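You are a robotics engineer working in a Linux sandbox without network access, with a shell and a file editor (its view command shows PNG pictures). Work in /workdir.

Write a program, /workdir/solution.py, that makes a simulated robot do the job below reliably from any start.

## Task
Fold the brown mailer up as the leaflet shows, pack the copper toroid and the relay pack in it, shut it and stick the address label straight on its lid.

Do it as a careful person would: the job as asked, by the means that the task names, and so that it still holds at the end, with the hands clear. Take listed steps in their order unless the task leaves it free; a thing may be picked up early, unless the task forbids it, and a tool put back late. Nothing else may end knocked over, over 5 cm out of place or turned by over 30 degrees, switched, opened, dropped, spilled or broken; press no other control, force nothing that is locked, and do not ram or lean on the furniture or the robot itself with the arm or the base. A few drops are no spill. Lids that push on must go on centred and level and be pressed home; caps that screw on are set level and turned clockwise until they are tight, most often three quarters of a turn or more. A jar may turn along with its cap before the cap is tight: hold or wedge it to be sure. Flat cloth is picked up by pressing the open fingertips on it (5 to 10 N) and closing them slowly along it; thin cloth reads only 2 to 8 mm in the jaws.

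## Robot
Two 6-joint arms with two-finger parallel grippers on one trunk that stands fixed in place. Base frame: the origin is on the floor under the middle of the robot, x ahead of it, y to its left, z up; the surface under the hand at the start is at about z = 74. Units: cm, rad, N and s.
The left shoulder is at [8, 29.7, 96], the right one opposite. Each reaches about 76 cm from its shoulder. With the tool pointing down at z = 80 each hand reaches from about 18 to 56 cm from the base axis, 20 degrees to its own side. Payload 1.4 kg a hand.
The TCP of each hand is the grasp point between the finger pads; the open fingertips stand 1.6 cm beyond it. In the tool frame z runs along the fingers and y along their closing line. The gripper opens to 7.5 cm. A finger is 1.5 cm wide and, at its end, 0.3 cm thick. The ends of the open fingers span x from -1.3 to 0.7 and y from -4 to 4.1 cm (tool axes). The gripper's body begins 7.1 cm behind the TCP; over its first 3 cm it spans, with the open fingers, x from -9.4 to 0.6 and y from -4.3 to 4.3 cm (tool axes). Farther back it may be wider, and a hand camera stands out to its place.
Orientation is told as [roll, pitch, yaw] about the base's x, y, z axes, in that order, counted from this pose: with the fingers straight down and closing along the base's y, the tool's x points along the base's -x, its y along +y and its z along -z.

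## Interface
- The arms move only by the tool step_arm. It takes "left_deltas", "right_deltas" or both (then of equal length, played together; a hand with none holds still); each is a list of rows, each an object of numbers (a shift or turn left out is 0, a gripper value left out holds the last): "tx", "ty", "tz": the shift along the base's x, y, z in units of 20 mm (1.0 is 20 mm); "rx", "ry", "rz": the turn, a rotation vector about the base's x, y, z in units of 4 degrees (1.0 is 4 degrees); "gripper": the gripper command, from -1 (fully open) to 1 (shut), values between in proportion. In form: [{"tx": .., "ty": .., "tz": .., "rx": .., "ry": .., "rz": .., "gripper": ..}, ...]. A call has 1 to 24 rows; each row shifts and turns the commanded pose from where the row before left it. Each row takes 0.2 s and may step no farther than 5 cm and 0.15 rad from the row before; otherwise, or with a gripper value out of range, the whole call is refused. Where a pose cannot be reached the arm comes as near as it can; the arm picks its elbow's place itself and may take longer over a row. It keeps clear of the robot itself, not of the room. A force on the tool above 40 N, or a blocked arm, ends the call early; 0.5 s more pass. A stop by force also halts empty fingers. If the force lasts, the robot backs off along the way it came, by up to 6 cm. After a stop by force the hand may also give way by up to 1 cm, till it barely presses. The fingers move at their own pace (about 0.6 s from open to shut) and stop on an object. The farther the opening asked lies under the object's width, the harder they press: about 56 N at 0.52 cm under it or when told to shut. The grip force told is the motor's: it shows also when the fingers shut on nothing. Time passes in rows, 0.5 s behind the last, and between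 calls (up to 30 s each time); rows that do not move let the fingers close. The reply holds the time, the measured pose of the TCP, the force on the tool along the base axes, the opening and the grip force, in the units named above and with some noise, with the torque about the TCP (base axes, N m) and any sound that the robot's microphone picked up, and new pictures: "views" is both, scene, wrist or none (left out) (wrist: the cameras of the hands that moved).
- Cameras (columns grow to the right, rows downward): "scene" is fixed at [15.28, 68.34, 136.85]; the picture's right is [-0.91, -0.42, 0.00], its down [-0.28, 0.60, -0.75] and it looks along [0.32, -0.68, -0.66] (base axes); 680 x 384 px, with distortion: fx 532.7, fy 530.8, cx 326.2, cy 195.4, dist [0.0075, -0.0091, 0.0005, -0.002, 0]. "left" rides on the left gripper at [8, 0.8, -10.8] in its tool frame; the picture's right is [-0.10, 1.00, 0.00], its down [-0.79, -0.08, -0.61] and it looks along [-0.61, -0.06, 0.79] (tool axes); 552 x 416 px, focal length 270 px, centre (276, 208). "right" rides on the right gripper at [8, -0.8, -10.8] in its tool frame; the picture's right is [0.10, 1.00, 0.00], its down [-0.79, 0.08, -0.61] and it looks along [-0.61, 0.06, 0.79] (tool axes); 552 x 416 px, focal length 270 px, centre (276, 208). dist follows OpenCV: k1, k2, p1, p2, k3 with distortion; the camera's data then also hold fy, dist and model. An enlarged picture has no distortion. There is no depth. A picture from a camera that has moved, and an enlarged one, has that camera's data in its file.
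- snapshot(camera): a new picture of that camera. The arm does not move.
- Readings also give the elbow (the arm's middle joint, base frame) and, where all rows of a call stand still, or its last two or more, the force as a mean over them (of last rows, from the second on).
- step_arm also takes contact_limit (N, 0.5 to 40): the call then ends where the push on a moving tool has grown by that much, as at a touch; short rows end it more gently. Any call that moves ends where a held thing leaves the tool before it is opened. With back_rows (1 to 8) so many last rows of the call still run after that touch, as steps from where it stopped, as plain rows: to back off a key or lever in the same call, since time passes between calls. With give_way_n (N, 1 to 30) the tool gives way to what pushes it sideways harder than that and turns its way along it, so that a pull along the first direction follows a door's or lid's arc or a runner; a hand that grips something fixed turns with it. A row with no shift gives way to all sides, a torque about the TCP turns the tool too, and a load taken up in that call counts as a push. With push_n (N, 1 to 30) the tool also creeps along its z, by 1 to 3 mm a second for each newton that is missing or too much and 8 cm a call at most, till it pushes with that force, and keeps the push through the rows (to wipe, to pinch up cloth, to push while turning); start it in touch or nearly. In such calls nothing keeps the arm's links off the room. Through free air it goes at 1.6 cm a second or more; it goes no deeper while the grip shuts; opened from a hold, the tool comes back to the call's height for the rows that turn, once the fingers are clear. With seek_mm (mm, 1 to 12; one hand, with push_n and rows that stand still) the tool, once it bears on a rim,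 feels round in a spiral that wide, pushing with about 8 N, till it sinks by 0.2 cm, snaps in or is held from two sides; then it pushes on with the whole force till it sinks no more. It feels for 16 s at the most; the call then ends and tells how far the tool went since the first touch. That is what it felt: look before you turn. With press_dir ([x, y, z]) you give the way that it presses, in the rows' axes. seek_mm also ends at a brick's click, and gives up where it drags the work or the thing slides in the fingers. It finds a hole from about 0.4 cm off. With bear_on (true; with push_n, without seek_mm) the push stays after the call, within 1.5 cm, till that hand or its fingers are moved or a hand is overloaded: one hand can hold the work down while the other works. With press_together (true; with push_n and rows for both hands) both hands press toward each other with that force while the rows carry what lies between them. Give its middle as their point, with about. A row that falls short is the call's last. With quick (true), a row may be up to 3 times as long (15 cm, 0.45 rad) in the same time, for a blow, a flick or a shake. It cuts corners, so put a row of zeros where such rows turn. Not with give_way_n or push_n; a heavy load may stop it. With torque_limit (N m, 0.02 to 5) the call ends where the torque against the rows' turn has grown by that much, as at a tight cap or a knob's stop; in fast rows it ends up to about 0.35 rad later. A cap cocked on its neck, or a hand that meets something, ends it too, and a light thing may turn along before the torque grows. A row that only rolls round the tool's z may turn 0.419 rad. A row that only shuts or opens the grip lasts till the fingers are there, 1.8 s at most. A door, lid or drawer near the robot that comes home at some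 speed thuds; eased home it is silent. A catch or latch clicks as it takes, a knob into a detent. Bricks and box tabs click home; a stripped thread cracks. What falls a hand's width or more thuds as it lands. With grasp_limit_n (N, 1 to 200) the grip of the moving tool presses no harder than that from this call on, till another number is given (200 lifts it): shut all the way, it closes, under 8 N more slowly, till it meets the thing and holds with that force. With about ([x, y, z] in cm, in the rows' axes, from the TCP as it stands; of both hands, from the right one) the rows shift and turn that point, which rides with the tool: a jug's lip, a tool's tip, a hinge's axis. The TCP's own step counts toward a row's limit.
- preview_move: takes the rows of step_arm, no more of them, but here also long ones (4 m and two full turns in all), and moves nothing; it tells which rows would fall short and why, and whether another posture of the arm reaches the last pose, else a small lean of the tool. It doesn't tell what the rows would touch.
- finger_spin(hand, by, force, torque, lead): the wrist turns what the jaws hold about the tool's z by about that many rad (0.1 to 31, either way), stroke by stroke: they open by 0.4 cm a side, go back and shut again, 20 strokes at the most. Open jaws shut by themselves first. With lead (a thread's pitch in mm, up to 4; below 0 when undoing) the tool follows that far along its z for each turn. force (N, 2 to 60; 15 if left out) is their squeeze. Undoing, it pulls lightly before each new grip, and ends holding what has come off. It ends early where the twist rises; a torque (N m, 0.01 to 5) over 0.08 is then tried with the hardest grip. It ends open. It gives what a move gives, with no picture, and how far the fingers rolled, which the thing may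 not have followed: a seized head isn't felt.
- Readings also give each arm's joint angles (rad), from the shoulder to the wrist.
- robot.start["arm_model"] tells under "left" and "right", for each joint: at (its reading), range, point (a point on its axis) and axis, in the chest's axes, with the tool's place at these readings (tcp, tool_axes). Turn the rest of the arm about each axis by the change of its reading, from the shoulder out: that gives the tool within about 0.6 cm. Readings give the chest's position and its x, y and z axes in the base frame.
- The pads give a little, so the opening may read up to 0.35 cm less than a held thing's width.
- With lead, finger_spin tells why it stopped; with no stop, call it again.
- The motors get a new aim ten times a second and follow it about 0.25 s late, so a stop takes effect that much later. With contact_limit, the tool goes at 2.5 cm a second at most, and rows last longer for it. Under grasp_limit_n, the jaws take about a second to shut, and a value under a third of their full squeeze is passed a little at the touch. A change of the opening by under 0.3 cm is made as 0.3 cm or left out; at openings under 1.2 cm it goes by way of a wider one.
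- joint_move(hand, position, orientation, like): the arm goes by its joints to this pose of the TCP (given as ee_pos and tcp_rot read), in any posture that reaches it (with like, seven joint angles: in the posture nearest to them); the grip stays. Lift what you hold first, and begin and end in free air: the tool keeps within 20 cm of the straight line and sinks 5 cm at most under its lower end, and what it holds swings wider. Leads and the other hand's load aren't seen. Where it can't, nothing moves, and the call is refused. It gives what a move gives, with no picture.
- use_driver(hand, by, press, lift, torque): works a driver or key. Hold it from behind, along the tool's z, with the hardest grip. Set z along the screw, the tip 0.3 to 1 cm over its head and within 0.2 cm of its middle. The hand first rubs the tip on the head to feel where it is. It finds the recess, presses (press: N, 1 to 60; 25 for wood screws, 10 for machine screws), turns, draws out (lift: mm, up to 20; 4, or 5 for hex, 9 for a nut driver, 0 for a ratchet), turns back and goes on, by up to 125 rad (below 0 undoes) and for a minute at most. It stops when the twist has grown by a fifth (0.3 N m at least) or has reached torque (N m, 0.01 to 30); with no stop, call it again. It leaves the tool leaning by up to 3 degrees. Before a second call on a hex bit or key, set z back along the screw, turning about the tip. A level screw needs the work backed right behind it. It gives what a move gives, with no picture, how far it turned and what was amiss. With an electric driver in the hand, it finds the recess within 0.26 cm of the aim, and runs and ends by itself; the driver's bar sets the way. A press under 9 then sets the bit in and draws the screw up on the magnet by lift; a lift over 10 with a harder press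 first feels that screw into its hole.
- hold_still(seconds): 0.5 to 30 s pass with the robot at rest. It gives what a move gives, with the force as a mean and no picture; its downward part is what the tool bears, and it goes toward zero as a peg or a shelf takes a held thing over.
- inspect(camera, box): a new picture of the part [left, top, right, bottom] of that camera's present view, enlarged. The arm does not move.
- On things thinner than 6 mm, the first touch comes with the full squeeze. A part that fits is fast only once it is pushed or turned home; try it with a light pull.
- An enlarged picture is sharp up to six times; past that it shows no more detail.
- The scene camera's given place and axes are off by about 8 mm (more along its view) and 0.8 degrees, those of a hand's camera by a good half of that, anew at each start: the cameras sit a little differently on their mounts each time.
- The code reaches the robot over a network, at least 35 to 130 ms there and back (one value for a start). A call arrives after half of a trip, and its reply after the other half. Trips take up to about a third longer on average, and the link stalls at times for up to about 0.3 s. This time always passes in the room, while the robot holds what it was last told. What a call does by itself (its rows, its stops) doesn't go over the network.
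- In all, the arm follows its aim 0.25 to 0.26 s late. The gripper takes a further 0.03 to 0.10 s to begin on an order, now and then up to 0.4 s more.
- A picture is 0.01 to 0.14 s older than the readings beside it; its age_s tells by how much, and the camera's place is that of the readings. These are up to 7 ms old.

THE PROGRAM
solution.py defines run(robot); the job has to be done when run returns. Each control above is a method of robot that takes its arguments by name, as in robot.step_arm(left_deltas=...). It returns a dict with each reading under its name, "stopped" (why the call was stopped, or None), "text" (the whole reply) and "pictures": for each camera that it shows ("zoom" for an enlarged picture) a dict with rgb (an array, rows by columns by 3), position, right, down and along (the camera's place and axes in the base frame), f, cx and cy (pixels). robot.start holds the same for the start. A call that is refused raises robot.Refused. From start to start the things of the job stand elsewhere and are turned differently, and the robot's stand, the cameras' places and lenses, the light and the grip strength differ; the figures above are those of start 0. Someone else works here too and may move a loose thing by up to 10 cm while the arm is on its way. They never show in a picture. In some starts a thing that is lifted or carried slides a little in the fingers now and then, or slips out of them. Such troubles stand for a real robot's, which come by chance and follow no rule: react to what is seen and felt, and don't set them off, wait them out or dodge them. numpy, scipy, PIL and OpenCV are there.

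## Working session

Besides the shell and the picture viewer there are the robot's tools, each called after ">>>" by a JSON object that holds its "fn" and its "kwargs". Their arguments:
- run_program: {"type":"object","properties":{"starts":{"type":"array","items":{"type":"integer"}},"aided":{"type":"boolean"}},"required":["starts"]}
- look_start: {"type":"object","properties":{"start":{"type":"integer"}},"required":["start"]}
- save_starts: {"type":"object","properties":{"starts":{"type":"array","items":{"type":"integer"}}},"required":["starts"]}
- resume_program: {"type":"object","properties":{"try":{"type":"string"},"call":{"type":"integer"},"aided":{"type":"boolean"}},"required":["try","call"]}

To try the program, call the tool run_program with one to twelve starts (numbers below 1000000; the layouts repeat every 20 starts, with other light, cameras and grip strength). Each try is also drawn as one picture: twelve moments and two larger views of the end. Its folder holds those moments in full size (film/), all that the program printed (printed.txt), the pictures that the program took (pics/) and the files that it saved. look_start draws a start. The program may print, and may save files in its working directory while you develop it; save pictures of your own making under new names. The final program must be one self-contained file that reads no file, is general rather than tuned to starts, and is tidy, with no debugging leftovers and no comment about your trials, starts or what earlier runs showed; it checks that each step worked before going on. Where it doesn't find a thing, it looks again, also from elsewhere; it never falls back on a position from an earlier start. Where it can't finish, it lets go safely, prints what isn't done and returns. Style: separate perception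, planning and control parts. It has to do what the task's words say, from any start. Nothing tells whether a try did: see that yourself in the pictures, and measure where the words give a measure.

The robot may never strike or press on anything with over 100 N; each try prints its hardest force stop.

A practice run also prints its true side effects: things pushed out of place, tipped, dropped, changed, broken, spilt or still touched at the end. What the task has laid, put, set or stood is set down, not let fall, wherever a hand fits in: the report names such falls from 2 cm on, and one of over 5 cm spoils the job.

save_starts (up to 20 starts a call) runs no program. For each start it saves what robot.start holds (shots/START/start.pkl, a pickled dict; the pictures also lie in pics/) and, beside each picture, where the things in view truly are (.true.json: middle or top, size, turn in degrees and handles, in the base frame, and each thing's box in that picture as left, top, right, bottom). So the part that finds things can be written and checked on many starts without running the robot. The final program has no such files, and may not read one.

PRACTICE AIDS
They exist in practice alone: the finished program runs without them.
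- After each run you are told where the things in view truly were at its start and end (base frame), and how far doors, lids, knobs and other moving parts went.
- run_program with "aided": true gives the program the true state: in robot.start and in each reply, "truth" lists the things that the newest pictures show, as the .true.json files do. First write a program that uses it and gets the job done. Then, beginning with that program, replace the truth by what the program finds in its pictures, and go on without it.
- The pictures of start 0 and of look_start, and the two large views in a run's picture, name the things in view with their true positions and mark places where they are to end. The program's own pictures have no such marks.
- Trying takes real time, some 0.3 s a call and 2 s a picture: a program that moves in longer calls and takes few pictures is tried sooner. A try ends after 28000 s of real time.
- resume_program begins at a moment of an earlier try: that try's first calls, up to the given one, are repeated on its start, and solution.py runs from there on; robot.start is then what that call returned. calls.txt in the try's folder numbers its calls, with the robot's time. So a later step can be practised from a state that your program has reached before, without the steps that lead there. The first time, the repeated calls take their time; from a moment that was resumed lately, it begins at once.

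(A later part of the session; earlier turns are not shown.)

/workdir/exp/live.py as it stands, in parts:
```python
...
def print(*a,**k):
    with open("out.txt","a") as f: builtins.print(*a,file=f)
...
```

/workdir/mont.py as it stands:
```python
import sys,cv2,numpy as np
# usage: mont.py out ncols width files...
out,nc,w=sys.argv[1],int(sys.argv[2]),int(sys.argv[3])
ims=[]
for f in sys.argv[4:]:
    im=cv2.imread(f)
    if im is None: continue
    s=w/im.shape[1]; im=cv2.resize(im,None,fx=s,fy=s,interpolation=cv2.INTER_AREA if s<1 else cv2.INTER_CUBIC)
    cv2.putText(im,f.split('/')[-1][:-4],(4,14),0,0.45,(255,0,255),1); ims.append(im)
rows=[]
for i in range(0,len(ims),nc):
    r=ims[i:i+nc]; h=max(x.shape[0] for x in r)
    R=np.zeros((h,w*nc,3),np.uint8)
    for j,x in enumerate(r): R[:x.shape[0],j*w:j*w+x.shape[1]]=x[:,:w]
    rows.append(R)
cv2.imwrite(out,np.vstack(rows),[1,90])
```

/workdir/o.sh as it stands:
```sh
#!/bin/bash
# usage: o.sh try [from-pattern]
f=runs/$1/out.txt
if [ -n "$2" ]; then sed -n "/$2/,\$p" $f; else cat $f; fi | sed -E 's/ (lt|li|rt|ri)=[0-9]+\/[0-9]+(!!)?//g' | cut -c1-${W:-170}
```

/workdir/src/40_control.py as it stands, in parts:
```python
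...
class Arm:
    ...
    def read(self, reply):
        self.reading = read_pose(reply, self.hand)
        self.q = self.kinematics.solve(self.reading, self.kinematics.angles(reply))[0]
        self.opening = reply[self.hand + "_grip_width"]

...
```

```bash
cd /workdir; ./o.sh 140_start189 "TASK tuck" | cut -c1-220 | head -90; sed -n '/^class FrontStop/,$p' src/36_pushes.py
```

```text
TASK tuck call 596 t 1222 real 1564 cpu 104
  look[600] box [ 37.7   3.3 -91.3] err [-0.4 -0.4 -0.3] lg=90/93
     held[602] l tip [-2.7 -4.4  3.5] w 0.26 f [4.5, -0.8, 6.3]  
  look[605] box [ 37.9   3.3 -91.2] err [-0.6 -0.4 -1.2] TILT 1 lg=90/93
     gripped[607] r tip [ 5.9  5.  16.6] w 0.23 f [-0.5, -2.4, 2.2]  
     at[609] r tip [ 5.6  9.4 15.4] w 0.23 f [0.6, 0.2, 5.0] angles [22.4 -2.8 45. ] lag [ 0.1  0.4 -0.2] more [0. 0. 0.] 
     at[611] r tip [ 5.5 10.5 13. ] w 0.23 f [1.2, -1.5, 4.2] angles [ 32  -4 109] lag [ 0.2  0.1 -0.6] more [0. 0. 0.] 
     pushed[612] r tip [ 5.5 10.5 13. ] w 0.23 f [1.2, -1.5, 4.2]  
  obs[622] box [ 37.9   3.5 -90.3] err [-0.4 -0.3 -0.3] tuck=60/65!! lg=90/92 rg=87/90
TASK lid call 622 t 1311 real 1702 cpu 110
  look[627] box [ 37.9   3.5 -90.2] err [-0.4 -0.3 -0.2] tuck=60/65!! lg=90/92 rg=87/90
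     held[628] r tip [ 2.4 -5.2  2.7] w 0.00 f [-2.7, 0.3, -3.2]  
  look[631] box [ 38.    3.4 -90.5] err [-0.3 -0.4 -0.5] tuck=60/65 rg=87/90
     wedged[632] l tip [-0.4  1.3 11.8] w 4.55 f [6.3, -1.4, 2.2]  tuck=105 front=89 lid=12 lg=90 rg=87 back=91
   [634] stopped in row 6 (left hand): the held thing left the tool; the commanded pose is now the measured one
     kept[639] l tip [-0.4  0.2 11.3] w 4.44 f [2.4, -1.9, 2.8] lag [-0.   0.2 -0.1] more [-0.3  1.5 -0.5] 
   [640] stopped in row 2 (left hand): the held thing left the tool; the commanded pose is now the measured one
     kept[642] l tip [-0.5 -0.3 10.6] w 4.29 f [5.8, -3.5, 2.7] lag [ 0.   0.1 -0. ] more [-0.3  1.6 -0.6] 
     kept[646] l tip [-0.7 -0.5  9.8] w 4.21 f [6.6, -0.4, 0.2] lag [ 0.2 -0.2  0.2] more [0.6 0.4 0.1] 
   [647] stopped in row 2 (left hand): the held thing left the tool; the commanded pose is now the measured one
   [649] stopped in row 5 (left hand): the held thing left the tool; the commanded pose is now the measured one
     kept[653] l tip [-0.6 -1.   9.2] w 4.12 f [5.7, -0.3, 0.7] lag [ 0.1 -0.2  0. ] more [ 0.9 -0.4  0.2] 
   [654] stopped in row 2 (left hand): the held thing left the tool; the commanded pose is now the measured one
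     kept[656] l tip [-0.5 -1.1  8.8] w 3.45 f [7.5, -1.6, 2.1] lag [ 0.  -0.1 -0.1] more [ 1.  -0.5  0.2] 
   [657] stopped in row 3 (left hand): the held thing left the tool; the commanded pose is now the measured one
     kept[662] l tip [-0.4 -1.4  8.4] w 3.33 f [2.0, -1.0, 6.9] lag [-0.1 -0.  -0.1] more [ 0.1 -0.7 -0.6] 
     kept[664] l tip [-0.4 -1.9  7.7] w 3.65 f [3.3, 0.5, 6.1] lag [-0.1  0.   0. ] more [-0.1 -0.9 -0.8] 
     led[664] l tip [-0.4 -1.9  7.7] w 3.65 f [3.3, 0.5, 6.1]  tuck=132 lid=55 front=90 lg=90 rg=88 back=91
     pressed[666] l tip [-0.4 -2.8  6.7] w 6.44 f [0.7, 2.1, 17.8]  lid=65 front=91 tuck=95 lg=89 rg=88 back=91
  obs[675] box [ 37.9   3.5 -80.9] err [-0.3 -0.3 -0.9] lid=35/35 tuck=81/79 lg=89/89 rg=87/89
TASK lid call 675 t 1423 real 1828 cpu 114
  move [ 37.9   3.5 -80.9] -> [ 37.5   6.  -92. ]
  look[680] box [ 37.9   3.5 -80.9] err [-0.3 -0.3 -0.9]
     slid[682] l tip [-11.3   0.3   3.2] w 0.00 f [-4.9, 7.0, 3.9] lags [ 1.1 -0.  -1.  -0.3] right [ 9.4 -9.2 -3.1] 
     slid[683] l tip [-11.3   1.2   3.2] w 0.00 f [-7.1, 7.3, 3.1] lags [ 0.2 -0.1 -0.2 -0.3] right [ 8.2 -7.7  0.7] 
  obs[688] box [ 37.7   5.9 -90.1] err [-0.2 -0.3 -1.1] lid=35/35 tuck=81/79 lg=89/89 rg=87/89
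  look[693] box [ 37.7   5.9 -90.1] err [-0.2 -0.3 -1.1] tuck=81/79
     held[694] r tip [ 2.1 -5.2  2.9] w 0.00 f [-3.0, -0.6, -2.7]  
  look[697] box [ 37.6   5.9 -90.7] err [-0.3 -0.3 -1.7]
     wedged[698] l tip [-0.8  0.9 11. ] w 4.52 f [9.3, -2.4, 0.5]  front=90 lid=48 tuck=82 rg=87 lg=89
     kept[703] l tip [-0.4  0.7 11.1] w 4.52 f [-0.1, -1.3, -3.8] lag [-0.1 -0.3  0.1] more [0.1 2.7 2.2] 
     kept[704] l tip [-0.5  0.1 10.5] w 4.23 f [7.1, -2.1, 0.4] lag [ 0.1 -0.2  0.1] more [0.2 2.5 2.3] 
     kept[705] l tip [-0.3 -0.6  9.9] w 4.23 f [5.2, -1.4, -1.0] lag [-0.2 -0.1  0.1] more [-0.1  2.4  2.4] 
     kept[706] l tip [-0.3 -0.9  9.2] w 3.94 f [4.9, -2.5, -0.6] lag [-0.1 -0.1  0. ] more [-0.2  2.3  2.4] 
     kept[709] l tip [-0.5 -1.2  8.6] w 3.39 f [-0.7, 0.7, 2.5] lag [-0.   0.1  0.1] more [-0.5  1.4  1.8] 
     kept[710] l tip [-0.5 -1.3  8.4] w 3.36 f [-0.2, 0.6, 4.8] lag [ 0.  -0.  -0.1] more [-0.4  1.4  1.8] 
     kept[712] l tip [-0.4 -1.6  7.8] w 3.60 f [1.2, 1.4, 3.5] lag [-0.  -0.2 -0.1] more [-0.6  0.8  1.6] 
     led[712] l tip [-0.4 -1.6  7.8] w 3.60 f [1.2, 1.4, 3.5]  tuck=83 front=90 lid=68 rg=88 lg=89
     pressed[714] l tip [-0.6 -3.5  6.4] w 6.41 f [1.5, 2.4, 17.4]  tuck=68 front=91 lid=83 rg=88 lg=89
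  obs[723] box [ 39.1   5.9 -90.4] err [-0.4 -0.3 -0.4] lid=51/53 tuck=79/74 lg=89/89 rg=87/91
TASK lid call 723 t 1541 real 1962 cpu 128
  look[727] box [ 39.1   5.9 -90.4] err [-0.4 -0.3 -0.4] tuck=79/74 rg=87/91
     held[728] r tip [ 2.3 -5.2  2.5] w 0.00 f [-4.8, -1.6, 3.9]  
  look[731] box [ 39.2   5.8 -90.9] err [-0.3 -0.4 -0.9] tuck=79/75 rg=87/91
     wedged[733] l tip [-1.   1.3 10.6] w 4.49 f [8.1, -2.1, -1.0]  front=90 lid=51 tuck=78 rg=87 lg=89 back=90
     kept[738] l tip [-0.4  0.6 11.1] w 4.52 f [2.7, -1.6, -2.4] lag [-0.1 -0.2  0.1] more [0.  2.4 2.2] 
     kept[741] l tip [-0.4 -0.2 10.4] w 4.21 f [3.3, -0.2, -1.7] lag [-0.1  0.1  0.2] more [0.  2.6 3. ] 
     kept[744] l tip [-0.6 -0.7 10. ] w 4.21 f [0.3, 0.5, 1.6] lag [ 0.2  0.1 -0. ] more [0.1 2.4 2.5] 
     kept[746] l tip [-0.5 -0.8  9.3] w 3.92 f [5.7, -1.4, -1.5] lag [-0.  -0.2 -0.1] more [0.  1.7 2.3] 
     kept[747] l tip [-0.5 -1.1  8.8] w 3.42 f [5.9, -2.6, -0.4] lag [ 0.  0. -0.] more [0.1 1.7 2.3] 
     kept[749] l tip [-0.5 -1.3  8.5] w 3.33 f [0.6, -1.0, 3.3] lag [-0.  -0.  -0.1] more [0.  1.5 1.8] 
     kept[751] l tip [-0.4 -1.7  7.8] w 3.65 f [1.9, 1.3, 3.4] lag [-0.  -0.1 -0.1] more [-0.1  0.9  1.5] 
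     led[751] l tip [-0.4 -1.7  7.8] w 3.65 f [1.9, 1.3, 3.4]  tuck=82 front=90 lid=70 lg=89 rg=88
     pressed[753] l tip [-0.9 -3.7  6.5] w 6.41 f [0.0, 3.0, 19.4]  tuck=68 front=91 lid=83 rg=88 lg=89
  obs[762] box [ 40.8   5.6 -90.2] err [-0.4 -0.3 -0.2] lid=47/50 tuck=71/66!! lg=89/90 rg=87/91
TASK lid call 762 t 1637 real 2053 cpu 133
  look[767] box [ 40.8   5.6 -90.2] err [-0.4 -0.3 -0.2] lid=47/50 tuck=71/66!! rg=87/91
     held[768] r tip [ 2.3 -5.2  2.6] w 0.00 f [-4.3, -0.8, 3.6]  
  look[769] box [ 40.8   5.4 -90.8] err [-0.4 -0.5 -0.8] back=90/87 lid=47/50 tuck=71/67 rg=87/91
     wedged[771] l tip [-1.   1.6 10.8] w 4.47 f [11.5, -3.6, 0.1]  front=90 lid=51 tuck=71 rg=87 lg=89 back=90
     kept[776] l tip [-0.5  0.9 11.2] w 4.47 f [2.8, -2.0, -2.1] lag [ 0.  -0.1 -0. ] more [0.  2.9 1.7] 
     kept[778] l tip [-0.5  0.3 10.6] w 4.47 f [8.4, -2.2, 0.0] lag [ 0.1 -0.1  0.1] more [0.3 2.5 2. ] 
     kept[782] l tip [-0.5 -0.4 10. ] w 4.18 f [-4.6, 1.6, 1.4] lag [0.  0.1 0. ] more [0.4 3.1 1.4] 
     kept[784] l tip [-0.4 -0.6  9.4] w 4.18 f [6.2, -3.7, -1.4] lag [-0.1 -0.1 -0. ] more [0.4 2.3 1.4] 
     kept[785] l tip [-0.3 -0.8  9. ] w 3.39 f [5.9, -2.3, -1.2] lag [-0.1 -0.1 -0.1] more [0.3 2.2 1.2] 
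     kept[788] l tip [-0.4 -1.   8.5] w 3.31 f [-1.5, 0.1, 2.9] lag [-0.1 -0.1 -0.1] more [0.1 2.3 0.9] 
     kept[790] l tip [-0.5 -1.7  7.7] w 3.62 f [2.7, 1.0, 4.1] lag [0.1 0.1 0.1] more [0.  1.7 0.6] 
     led[790] l tip [-0.5 -1.7  7.7] w 3.62 f [2.7, 1.0, 4.1]  tuck=82 front=90 lid=72 lg=89 rg=88
     pressed[792] l tip [-1.  -3.8  6.6] w 6.35 f [1.3, 1.5, 18.0]  tuck=66 front=91 lid=83 rg=88 lg=89
  obs[801] box [ 42.5   5.3 -89.9] err [-0.4 -0.4 -0.9] lid=46/48 tuck=73/71 lg=89/90 rg=87/90
TASK lid call 801 t 1732 real 2146 cpu 139
  move [ 42.5   5.3 -89.9] -> [ 37.5   6.  -92. ]
  look[804] box [ 42.5   5.3 -89.9] err [-0.4 -0.4 -0.9] rg=87/90
     slid[806] l tip [-9.6 -5.9  3.2] w 0.00 f [5.8, 9.2, -3.6] lags [ 0.5  0.1 -0.9  0. ] right [ 8.7 -7.9 -0.3] 
     slid[807] l tip [-9.7 -5.8  3.2] w 0.00 f [1.8, 7.5, -3.4] lags [ 0.4  0.  -0.4 -0.1] right [ 8.3 -8.4  0.4] 
  obs[812] box [ 37.7   6.1 -88.4] err [-0.3 -0.3 -0.4] lid=46/48 tuck=73/68 lg=89/90 rg=87/90
  look[817] box [ 37.7   6.1 -88.4] err [-0.3 -0.3 -0.4] tuck=73/68 rg=87/90
     held[818] r tip [ 2.1 -5.2  3. ] w 0.00 f [-3.0, -0.1, 2.3]  
  look[820] box [ 37.7   5.9 -88.9] err [-0.3 -0.5 -0.9] tuck=73/69 rg=87/90
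     wedged[822] l tip [-0.9  1.4 10.7] w 4.47 f [7.4, -2.5, -1.8]  front=90 lid=51 tuck=73 rg=87 lg=89 back=90
class FrontStop:
    """A finger before the front wall, for the mailer to lean on."""

    width, touched = 0.0, ("front",)

    def __init__(self, axes, along):
        self.tool = placed(axes, vec(along, 0.25 - HALF_WIDTH, 2.6), tip_corner(axes, Y))
        self.force, self.approach = Y * 0.01, pose(vec(0, -2, 2)) @ self.tool

    def taking(self):
        return [Step(pose(vec(0, -y, z)) @ self.tool) for y, z in ((2, 1), (1.8, 0), (1.2, 0), (0.6, 0), (0, 0))]

    def loosening(self):
        return []

    def leaving(self):
        return [Step(pose(vec(0, -y, z)) @ self.tool) for y, z in ((0.6, 0), (1.4, 0.3), (2, 1), (2, 2))]


class Shutting:
    """Shuts the lid with one open hand: its front finger bends the tuck in, the other closes on the lid behind it,
    the wedge so held is led in behind the front wall, and the rear finger presses the lid down. The other hand keeps
    the mailer from sliding."""

    REACH, WIDE = 3.6, 5.6  # of the fingertips beyond the tuck's crease, and their opening at first

    def __init__(self, hand, angles, side, first):
        """The wrist leans to the side throughout, and at first by so many degrees to the front."""
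        self.hand, self.rest, self.hold = hand, angles, None
        self.upright = aimed(Z + SIDES[hand] * X * math.tan(rad(side)), SIDES[hand] * X)
        start, bent = vec(deg(angles["lid"]), deg(angles["tuck"]), first), vec(10, 100, -20)
        mixes = lambda a, b, count: np.linspace(a, b, count + 1)[1:]
        self.approach = raised(self.step("tuck", start[:2], first, self.WIDE).target, 2.5)
        self.bending = [Step(raised(self.approach, -down), self.WIDE) for down in (1, 1.8, 2.4)]
        self.bending += [self.step("tuck", row[:2], row[2], self.WIDE, row[3]) for row in mixes([*start, 0.8], [*bent, 2.5], 7)]
        self.bending += [self.step("tuck", row[:2], *row[2:], 2.5) for row in mixes([*bent, self.WIDE], [18, 102, *self.wedge(18, 102, self.REACH)], 4)]
        course = [*mixes([18, 102, self.REACH], [46, 110, 3.5], 8), (49, 114, 3.4), (52, 118, 3.2), (55, 120, 3), (58, 119, 2.8),
                  (62, 115, 2.6), (66, 110, 2.4)]
        self.leading = [self.step("lid", row[:2], *self.wedge(*row), 3, np.interp(row[0], [20, 60], [2.5, 1])) for row in course]
        self.pressing = [self.step("lid", (lid, 90), lean, width, force) for lid, lean, width, force in (
            (68, 13, 3.9, 3.5), (70, 9, 4.3, 4), (72, 4, 4.8, 4), (74, 0, 5.5, 4.5), (76, 0, 6.4, 5), (79, 0, 6.4, 5), (83, 0, 6.4, 6),
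            (87, 0, 6.4, 8), (90, 0, 6.4, 10), (90, 0, 6.4, 13), (90, 0, 6.4, 13))]

    def state(self, lid, tuck):
        return {**self.rest, "lid": rad(lid), "tuck": rad(tuck)}

    def wedge(self, lid, tuck, reach):
        """The wrist's lean and the opening with one fingertip on the lid and the other so far along the tuck."""
        _, back, up = self.REACH * -vec(0, -math.sin(rad(lid)), math.cos(rad(lid))) - reach * vec(0, -math.sin(rad(lid + tuck)), math.cos(rad(lid + tuck)))
        return deg(math.atan2(up, back)), math.hypot(back, up)

    def step(self, panel, state, lean, width, down=0.0, forward=0.0):
        """The step with a fingertip on the tuck or the lid, at these angles of the two; the wrist leans to the front."""
        way, axes = 1 if panel == "tuck" else -1, rot(X * rad(lean)) @ self.upright
        spot = vec(SIDES[self.hand], PANELS["tuck"][1][1] + way * self.REACH, 0)
        tip = vec(0.6, -way * np.sign(self.upright[1, 1]) * width / 2, TIP)
        return Step(placed(axes, apply(panel_poses(self.state(*state))[panel], spot), tip), width, -Z * down - Y * forward, tip)

    def fits(self, room, frame, _):
        stroke = [Step(self.approach, self.WIDE)] + self.bending[::3] + self.leading[::-3] + self.pressing[::2]
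        if not room.allows(self.hand, [step.within(frame) for step in stroke], None):
            return False
        s = -SIDES[self.hand]
        stops = [FrontStop(leaning(s * side, front, s * X + Y * turn), s * along)
                 for along in (0.5, 1.5, 2.5, 3.5) for side in (56, 64, 48) for front in (14, 24) for turn in (0, 0.5)]
        self.hold = choose_hold(room, OTHER[self.hand], frame, stops, stroke, [self.rest, self.state(46, 110)])
        return self.hold is not None


def shuttings(angles):
    return (Shutting(hand, angles, side, first) for first in (-8, 4) for side in (30, 40) for hand in HANDS)
```

```bash
cd /workdir; for s in 180 181 184 185 186 188 189 190 191 196 198 199; do echo $s; grep -E "^ +(wedged|led|pressed)\[" runs/140_start$s/out.txt | head -$([ $s = 181 ] && echo 6 || echo 3) | sed 's/front=[0-9]* //; s/back=[0-9]*//' | cut -c5-140; done; ls runs/140_start189/ | grep -E "s6[3-9]|s7[01]" | tr '\n' ' '
```

```text
180
 wedged[739] l tip [-0.3  1.5 12. ] w 4.55 f [8.6, -2.0, 3.2]  tuck=106 lid=10 lg=89 rg=88 
 led[764] l tip [-0.6 -1.8  7.8] w 3.51 f [1.8, 1.6, 7.3]  tuck=126 lid=58 lg=89 rg=88 
 pressed[766] l tip [-0.7 -3.2  5.5] w 6.38 f [2.9, 0.2, 12.9]  tuck=88 lid=91 rg=88 lg=89 
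181
 wedged[584] l tip [-0.5  1.4 11.9] w 4.56 f [9.8, -3.0, 2.7]  tuck=106 lid=11 lg=89 rg=88 
 led[622] l tip [-0.4 -1.8  7.9] w 3.43 f [2.2, 3.3, 7.0]  tuck=138 lid=50 lg=89  rg=87
 pressed[624] l tip [-0.5 -2.6  7. ] w 6.44 f [1.0, 2.4, 19.8]  lid=55 tuck=105 lg=89  rg=88
 wedged[673] l tip [-0.7  0.7 11. ] w 4.52 f [10.5, -5.2, 0.9]  lid=38 tuck=92 lg=89 rg=88 
 led[692] l tip [-0.5 -1.7  7.8] w 3.39 f [1.9, 0.6, 4.5]  tuck=105 lid=65 lg=89 rg=88 
 pressed[694] l tip [-0.9 -3.8  5.6] w 6.36 f [3.2, -0.8, 14.4]  tuck=88 lid=91 lg=89 rg=88
184
 wedged[648] r tip [ 0.2  1.3 12.1] w 4.49 f [9.5, 3.1, 2.4]  tuck=104 lid=13 rg=88 lg=89 
 led[671] r tip [ 0.6 -1.9  7.8] w 3.44 f [1.9, -2.7, 8.1]  tuck=131 lid=57 rg=88 lg=89 
 pressed[673] r tip [ 0.7 -3.3  5.7] w 6.38 f [3.0, 1.0, 11.7]  tuck=88 lid=91 rg=88 lg=89 
185
 wedged[554] l tip [-0.4  1.3 11.7] w 4.56 f [11.3, -3.5, 3.2]  tuck=107 lid=13 lg=90 rg=87 
 led[574] l tip [-0.5 -1.9  7.8] w 3.56 f [1.4, 2.9, 8.3]  tuck=127 lid=60 lg=90 rg=88 
 pressed[576] l tip [-0.7 -3.2  5.8] w 6.36 f [2.1, -0.3, 13.8]  tuck=88 lid=91 rg=88 lg=90 
186
 wedged[603] l tip [-0.8  1.3 11.9] w 4.51 f [10.4, -1.5, 3.1]  tuck=106 lid=12 lg=89 rg=88
 led[629] l tip [-0.5 -1.9  7.8] w 3.44 f [0.9, -0.3, 6.2]  tuck=125 lid=61 lg=89 rg=88
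 pressed[631] l tip [-0.7 -3.2  5.6] w 6.38 f [1.2, -0.3, 12.9]  tuck=88 lid=91 lg=89 rg=88 
188
 wedged[595] r tip [ 0.5  1.4 12.2] w 4.49 f [7.3, 1.2, 2.6]  tuck=105 lid=12 rg=88 lg=85 
 led[613] r tip [ 0.5 -1.6  7.7] w 3.51 f [1.3, -2.2, 7.6]  tuck=127 lid=62 rg=88 lg=88 
 pressed[615] r tip [ 0.7 -2.8  5.8] w 6.38 f [3.1, 0.2, 13.8]  tuck=88 lid=91  rg=88 lg=88
189
 wedged[632] l tip [-0.4  1.3 11.8] w 4.55 f [6.3, -1.4, 2.2]  tuck=105 lid=12 lg=90 rg=87 
 led[664] l tip [-0.4 -1.9  7.7] w 3.65 f [3.3, 0.5, 6.1]  tuck=132 lid=55 lg=90 rg=88 
 pressed[666] l tip [-0.4 -2.8  6.7] w 6.44 f [0.7, 2.1, 17.8]  lid=65 tuck=95 lg=89 rg=88 
190
 wedged[641] r tip [ 0.3  1.4 11.7] w 4.43 f [8.0, 2.9, 2.9]  tuck=109 lid=13 rg=88 lg=89 
 led[664] r tip [ 0.5 -1.8  7.7] w 3.53 f [1.1, -0.7, 7.7]  tuck=124 lid=61 lg=89 rg=88 
 pressed[666] r tip [ 0.6 -3.7  5.6] w 6.41 f [2.7, 0.2, 11.6]  tuck=88 lid=91 lg=89 rg=88 
191
 wedged[670] l tip [-0.4  1.4 11.7] w 4.53 f [9.3, -1.9, 3.0]  tuck=111 lid=10 lg=89 rg=88
 led[687] l tip [-0.4 -1.9  7.8] w 3.46 f [1.5, 1.6, 7.7]  tuck=133 lid=57 rg=88 lg=89 
 pressed[689] l tip [-0.6 -3.5  5.9] w 6.38 f [3.8, -0.7, 13.2]  lid=84 tuck=96 rg=88 lg=89 
196
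 wedged[547] l tip [-0.3  1.4 11.9] w 4.51 f [7.5, -2.2, 2.0]  tuck=106 lid=12 lg=90 rg=87 
 led[567] l tip [-0.5 -1.7  7.8] w 3.39 f [3.5, 1.8, 8.4]  tuck=132 lid=58 lg=90 rg=88 
 pressed[569] l tip [-0.6 -3.2  5.7] w 6.47 f [1.9, 0.1, 13.9]  tuck=88 lid=91 lg=90  rg=88
198
 wedged[666] r tip [ 0.7  1.7 11.8] w 4.54 f [10.3, 2.5, 2.8]  tuck=110 lid=10 rg=84 lg=89
 led[689] r tip [ 0.3 -1.9  7.6] w 3.49 f [-1.7, -1.8, 7.1]  tuck=118 lid=65 lg=89 rg=88 
 pressed[691] r tip [ 0.7 -3.6  5.7] w 6.38 f [1.3, -0.7, 13.6]  tuck=88 lid=91 lg=89 rg=88
199
 wedged[651] r tip [ 0.2  1.3 12. ] w 4.51 f [9.3, 2.8, 2.7]  tuck=104 lid=13 rg=87 lg=89 
 led[675] r tip [ 0.5 -1.7  8. ] w 3.46 f [0.8, -1.1, 8.6]  tuck=124 lid=58 lg=89 rg=88 
 pressed[677] r tip [ 0.8 -3.3  5.7] w 6.40 f [3.5, 2.5, 11.5]  lid=91 tuck=88 lg=89 rg=88 
s631_look_left.jpg s633_wedged.jpg s665_led.jpg s667_pressed.jpg s675_obs_left.jpg s675_obs_right.jpg s675_obs_scene.jpg s680_look_left.jpg s680_look_right.jpg s688_obs_left.jpg s688_obs_right.jpg s688_obs_scene.jpg s693_look_right.jpg s697_look_left.jpg s699_wedged.jpg s713_led.jpg s715_pressed.jpg 
```

```bash
cd /workdir; R=runs/140_start; python3 mont.py v/a.jpg 3 560 ${R}189/s633_wedged.jpg ${R}189/s665_led.jpg ${R}189/s667_pressed.jpg ${R}189/s699_wedged.jpg ${R}189/s713_led.jpg ${R}189/s715_pressed.jpg ${R}181/s585_wedged.jpg ${R}181/s623_led.jpg ${R}181/s625_pressed.jpg ${R}181/s674_wedged.jpg ${R}181/s693_led.jpg ${R}181/s695_pressed.jpg
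```

```text
(no output)
```

View /workdir/v/a.jpg

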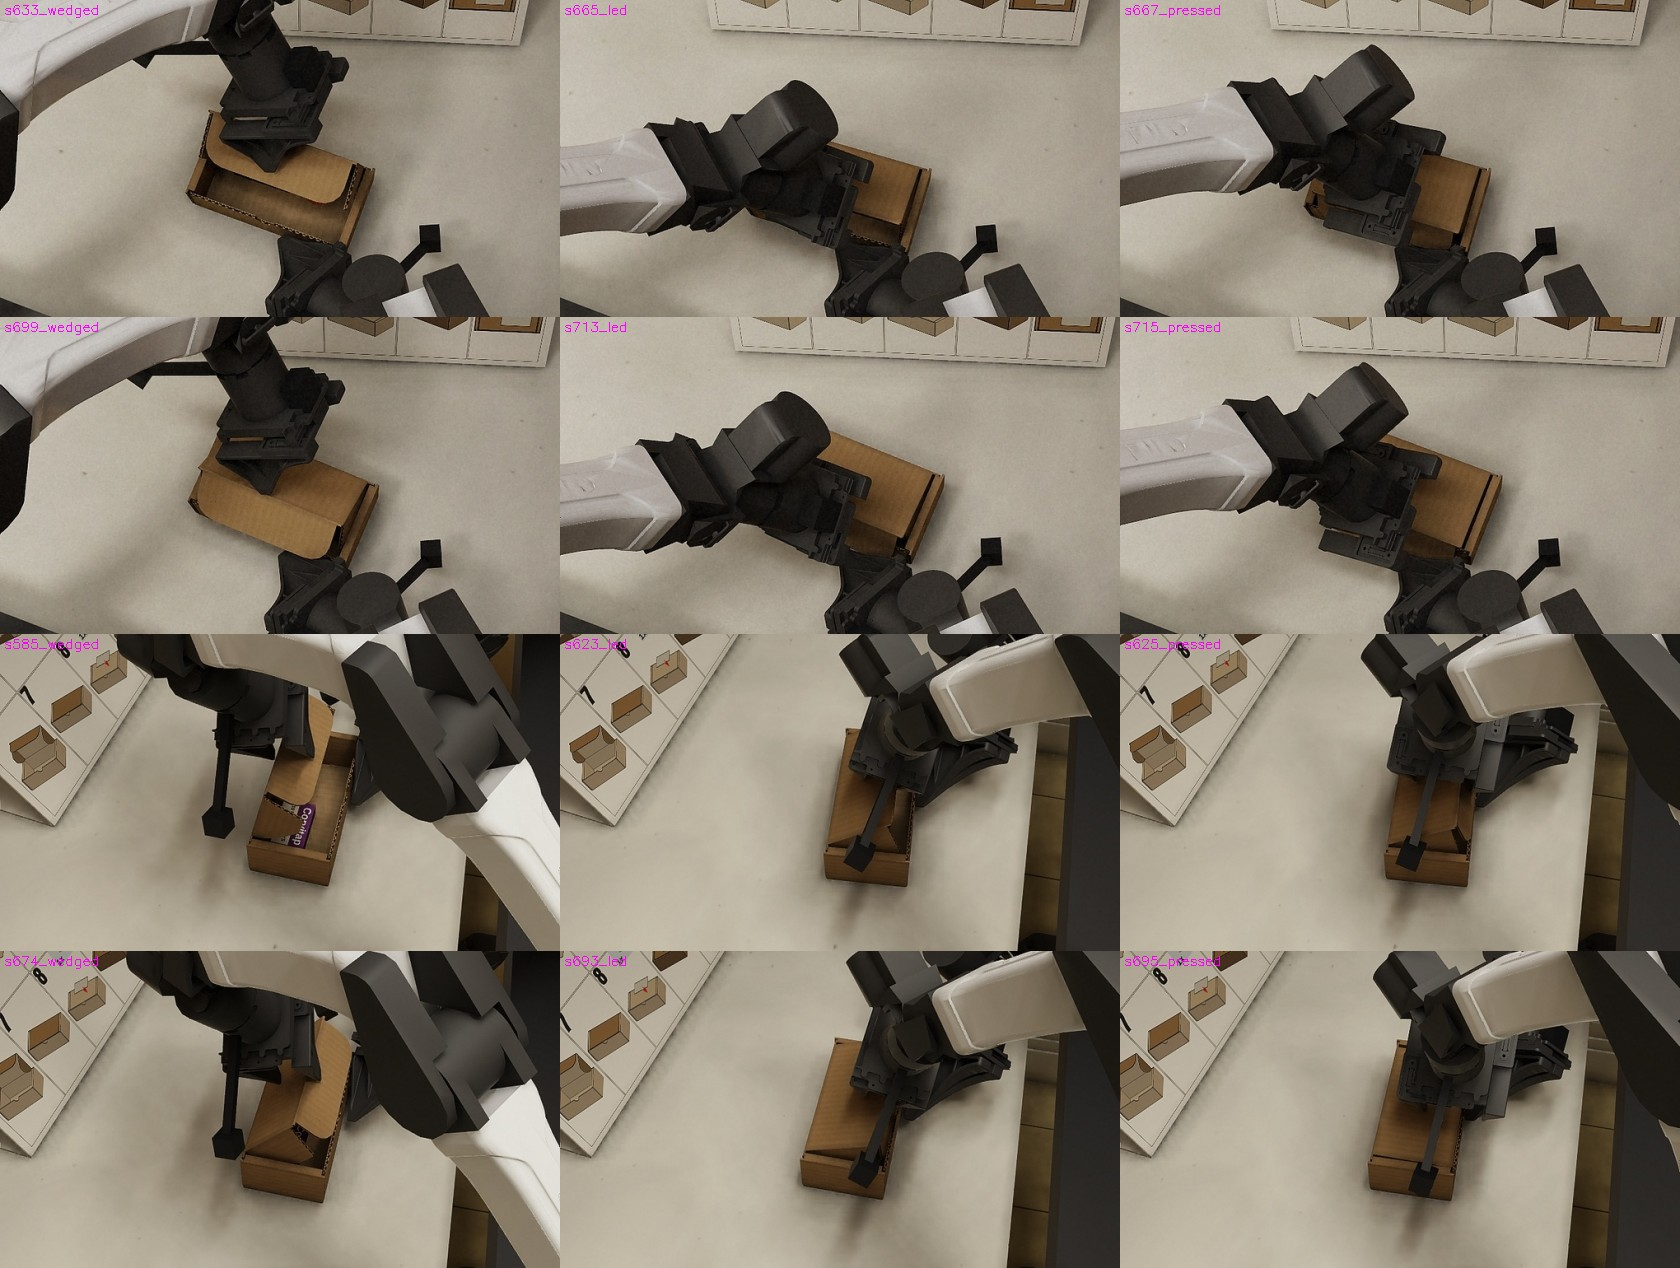

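```bash
cd /workdir; python3 - <<'E'
import re,numpy as np
for s in (180,181,184,185,186,188,189,190,191,196,198,199):
    out=open(f'runs/140_start{s}/out.txt').read(); out=out[out.index('TASK lid'):]
    L={int(l.split()[0]):l for l in open(f'runs/140_start{s}/log.txt')}
    held=re.search(r'held\[(\d+)\] (\w) tip (\[.*?\])',out); k=int(held[2]=='r')
    ns=[int(held[1])]+[int(re.search(t+r'\[(\d+)\]',out)[1]) for t in ('wedged','led','pressed')]
    P=[np.array(eval(re.findall(r'(\[[^\]]*\]) w',L[n])[k])) for n in ns]
    b=[re.search(r'box (\[.*?\])',l)[1] for l in out.split('\n') if re.match(r'  (look|obs)',l)][1:3]
    print(s,held[3],[ (p-P[0]).round(1).tolist() for p in P[1:]],re.search(r'led\[.*(lid=\d+)',out)[1],b)
E
```

```text
180 [ 1.1 -5.1  3. ] [[-0.0, 0.0, -0.0], [-0.0, 0.1, 0.0], [-0.1, 0.1, 0.0]] lid=58 ['[ 37.3   3.8 -91. ]', '[ 37.3   4.  -88.2]']
181 [ 1.2 -5.4  2.8] [[0.0, 0.0, 0.0], [-0.5, 0.2, 0.0], [-0.5, 0.2, 0.0]] lid=50 ['[ 38.9   1.8 -91.6]', '[ 38.7   2.5 -81.3]']
184 [-1.1 -5.3  2.9] [[0.0, -0.0, 0.0], [-0.1, -0.0, -0.1], [-0.2, -0.0, -0.2]] lid=57 ['[ 37.8  -1.6 -90.1]', '[ 37.6  -1.6 -95.4]']
185 [ 2.3 -5.3  2.7] [[0.0, 0.0, -0.0], [-0.1, 0.2, -0.2], [-0.1, 0.2, -0.2]] lid=60 ['[ 36.1   0.7 -96.2]', '[ 36.1   0.9 -92. ]']
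186 [ 2.  -5.1  2.3] [[0.0, -0.0, -0.0], [-0.0, 0.0, -0.1], [-0.1, 0.0, -0.1]] lid=61 ['[ 40.7   0.6 -93.2]', '[ 40.4   0.4 -91.1]']
188 [-0.4 -5.4  3. ] [[0.0, -0.0, 0.0], [0.2, -0.5, 0.1], [0.1, -0.5, 0.1]] lid=62 ['[ 35.   -5.4 -94. ]', '[ 35.3  -5.6 -96.5]']
189 [ 2.4 -5.2  2.7] [[0.0, 0.1, 0.1], [-0.4, 0.2, -0.3], [-0.7, 0.1, -0.7]] lid=55 ['[ 38.    3.4 -90.5]', '[ 37.9   3.5 -80.9]']
190 [-2.3 -5.2  2.7] [[-0.0, -0.0, -0.0], [-0.0, -0.2, 0.0], [-0.1, -0.2, 0.0]] lid=61 ['[ 37.3   0.7 -95.3]', '[ 37.5   0.5 -97.8]']
191 [ 3.3 -5.2  2.9] [[0.0, 0.0, -0.0], [-0.2, 0.1, -0.3], [-0.2, 0.2, -0.4]] lid=57 ['[ 37.9   5.9 -91.8]', '[ 37.3   6.1 -87.1]']
196 [ 1.4 -5.5  2.5] [[0.0, 0.0, 0.0], [0.0, 0.2, 0.2], [-0.1, 0.2, 0.2]] lid=58 ['[ 37.2   0.5 -95.5]', '[ 37.3   0.8 -90.3]']
198 [-2.2 -5.2  3. ] [[0.0, -0.0, 0.0], [-0.0, -0.1, -0.2], [-0.0, -0.1, -0.2]] lid=65 ['[ 39.7   1.3 -97.3]', '[ 40.2   1.5 -98.1]']
199 [-3.4 -5.3  2.7] [[0.0, 0.0, -0.0], [-0.2, -0.0, -0.6], [-0.2, -0.1, -0.6]] lid=58 ['[ 37.2   0.4 -92.2]', '[ 37.2   0.1 -93.9]']
```

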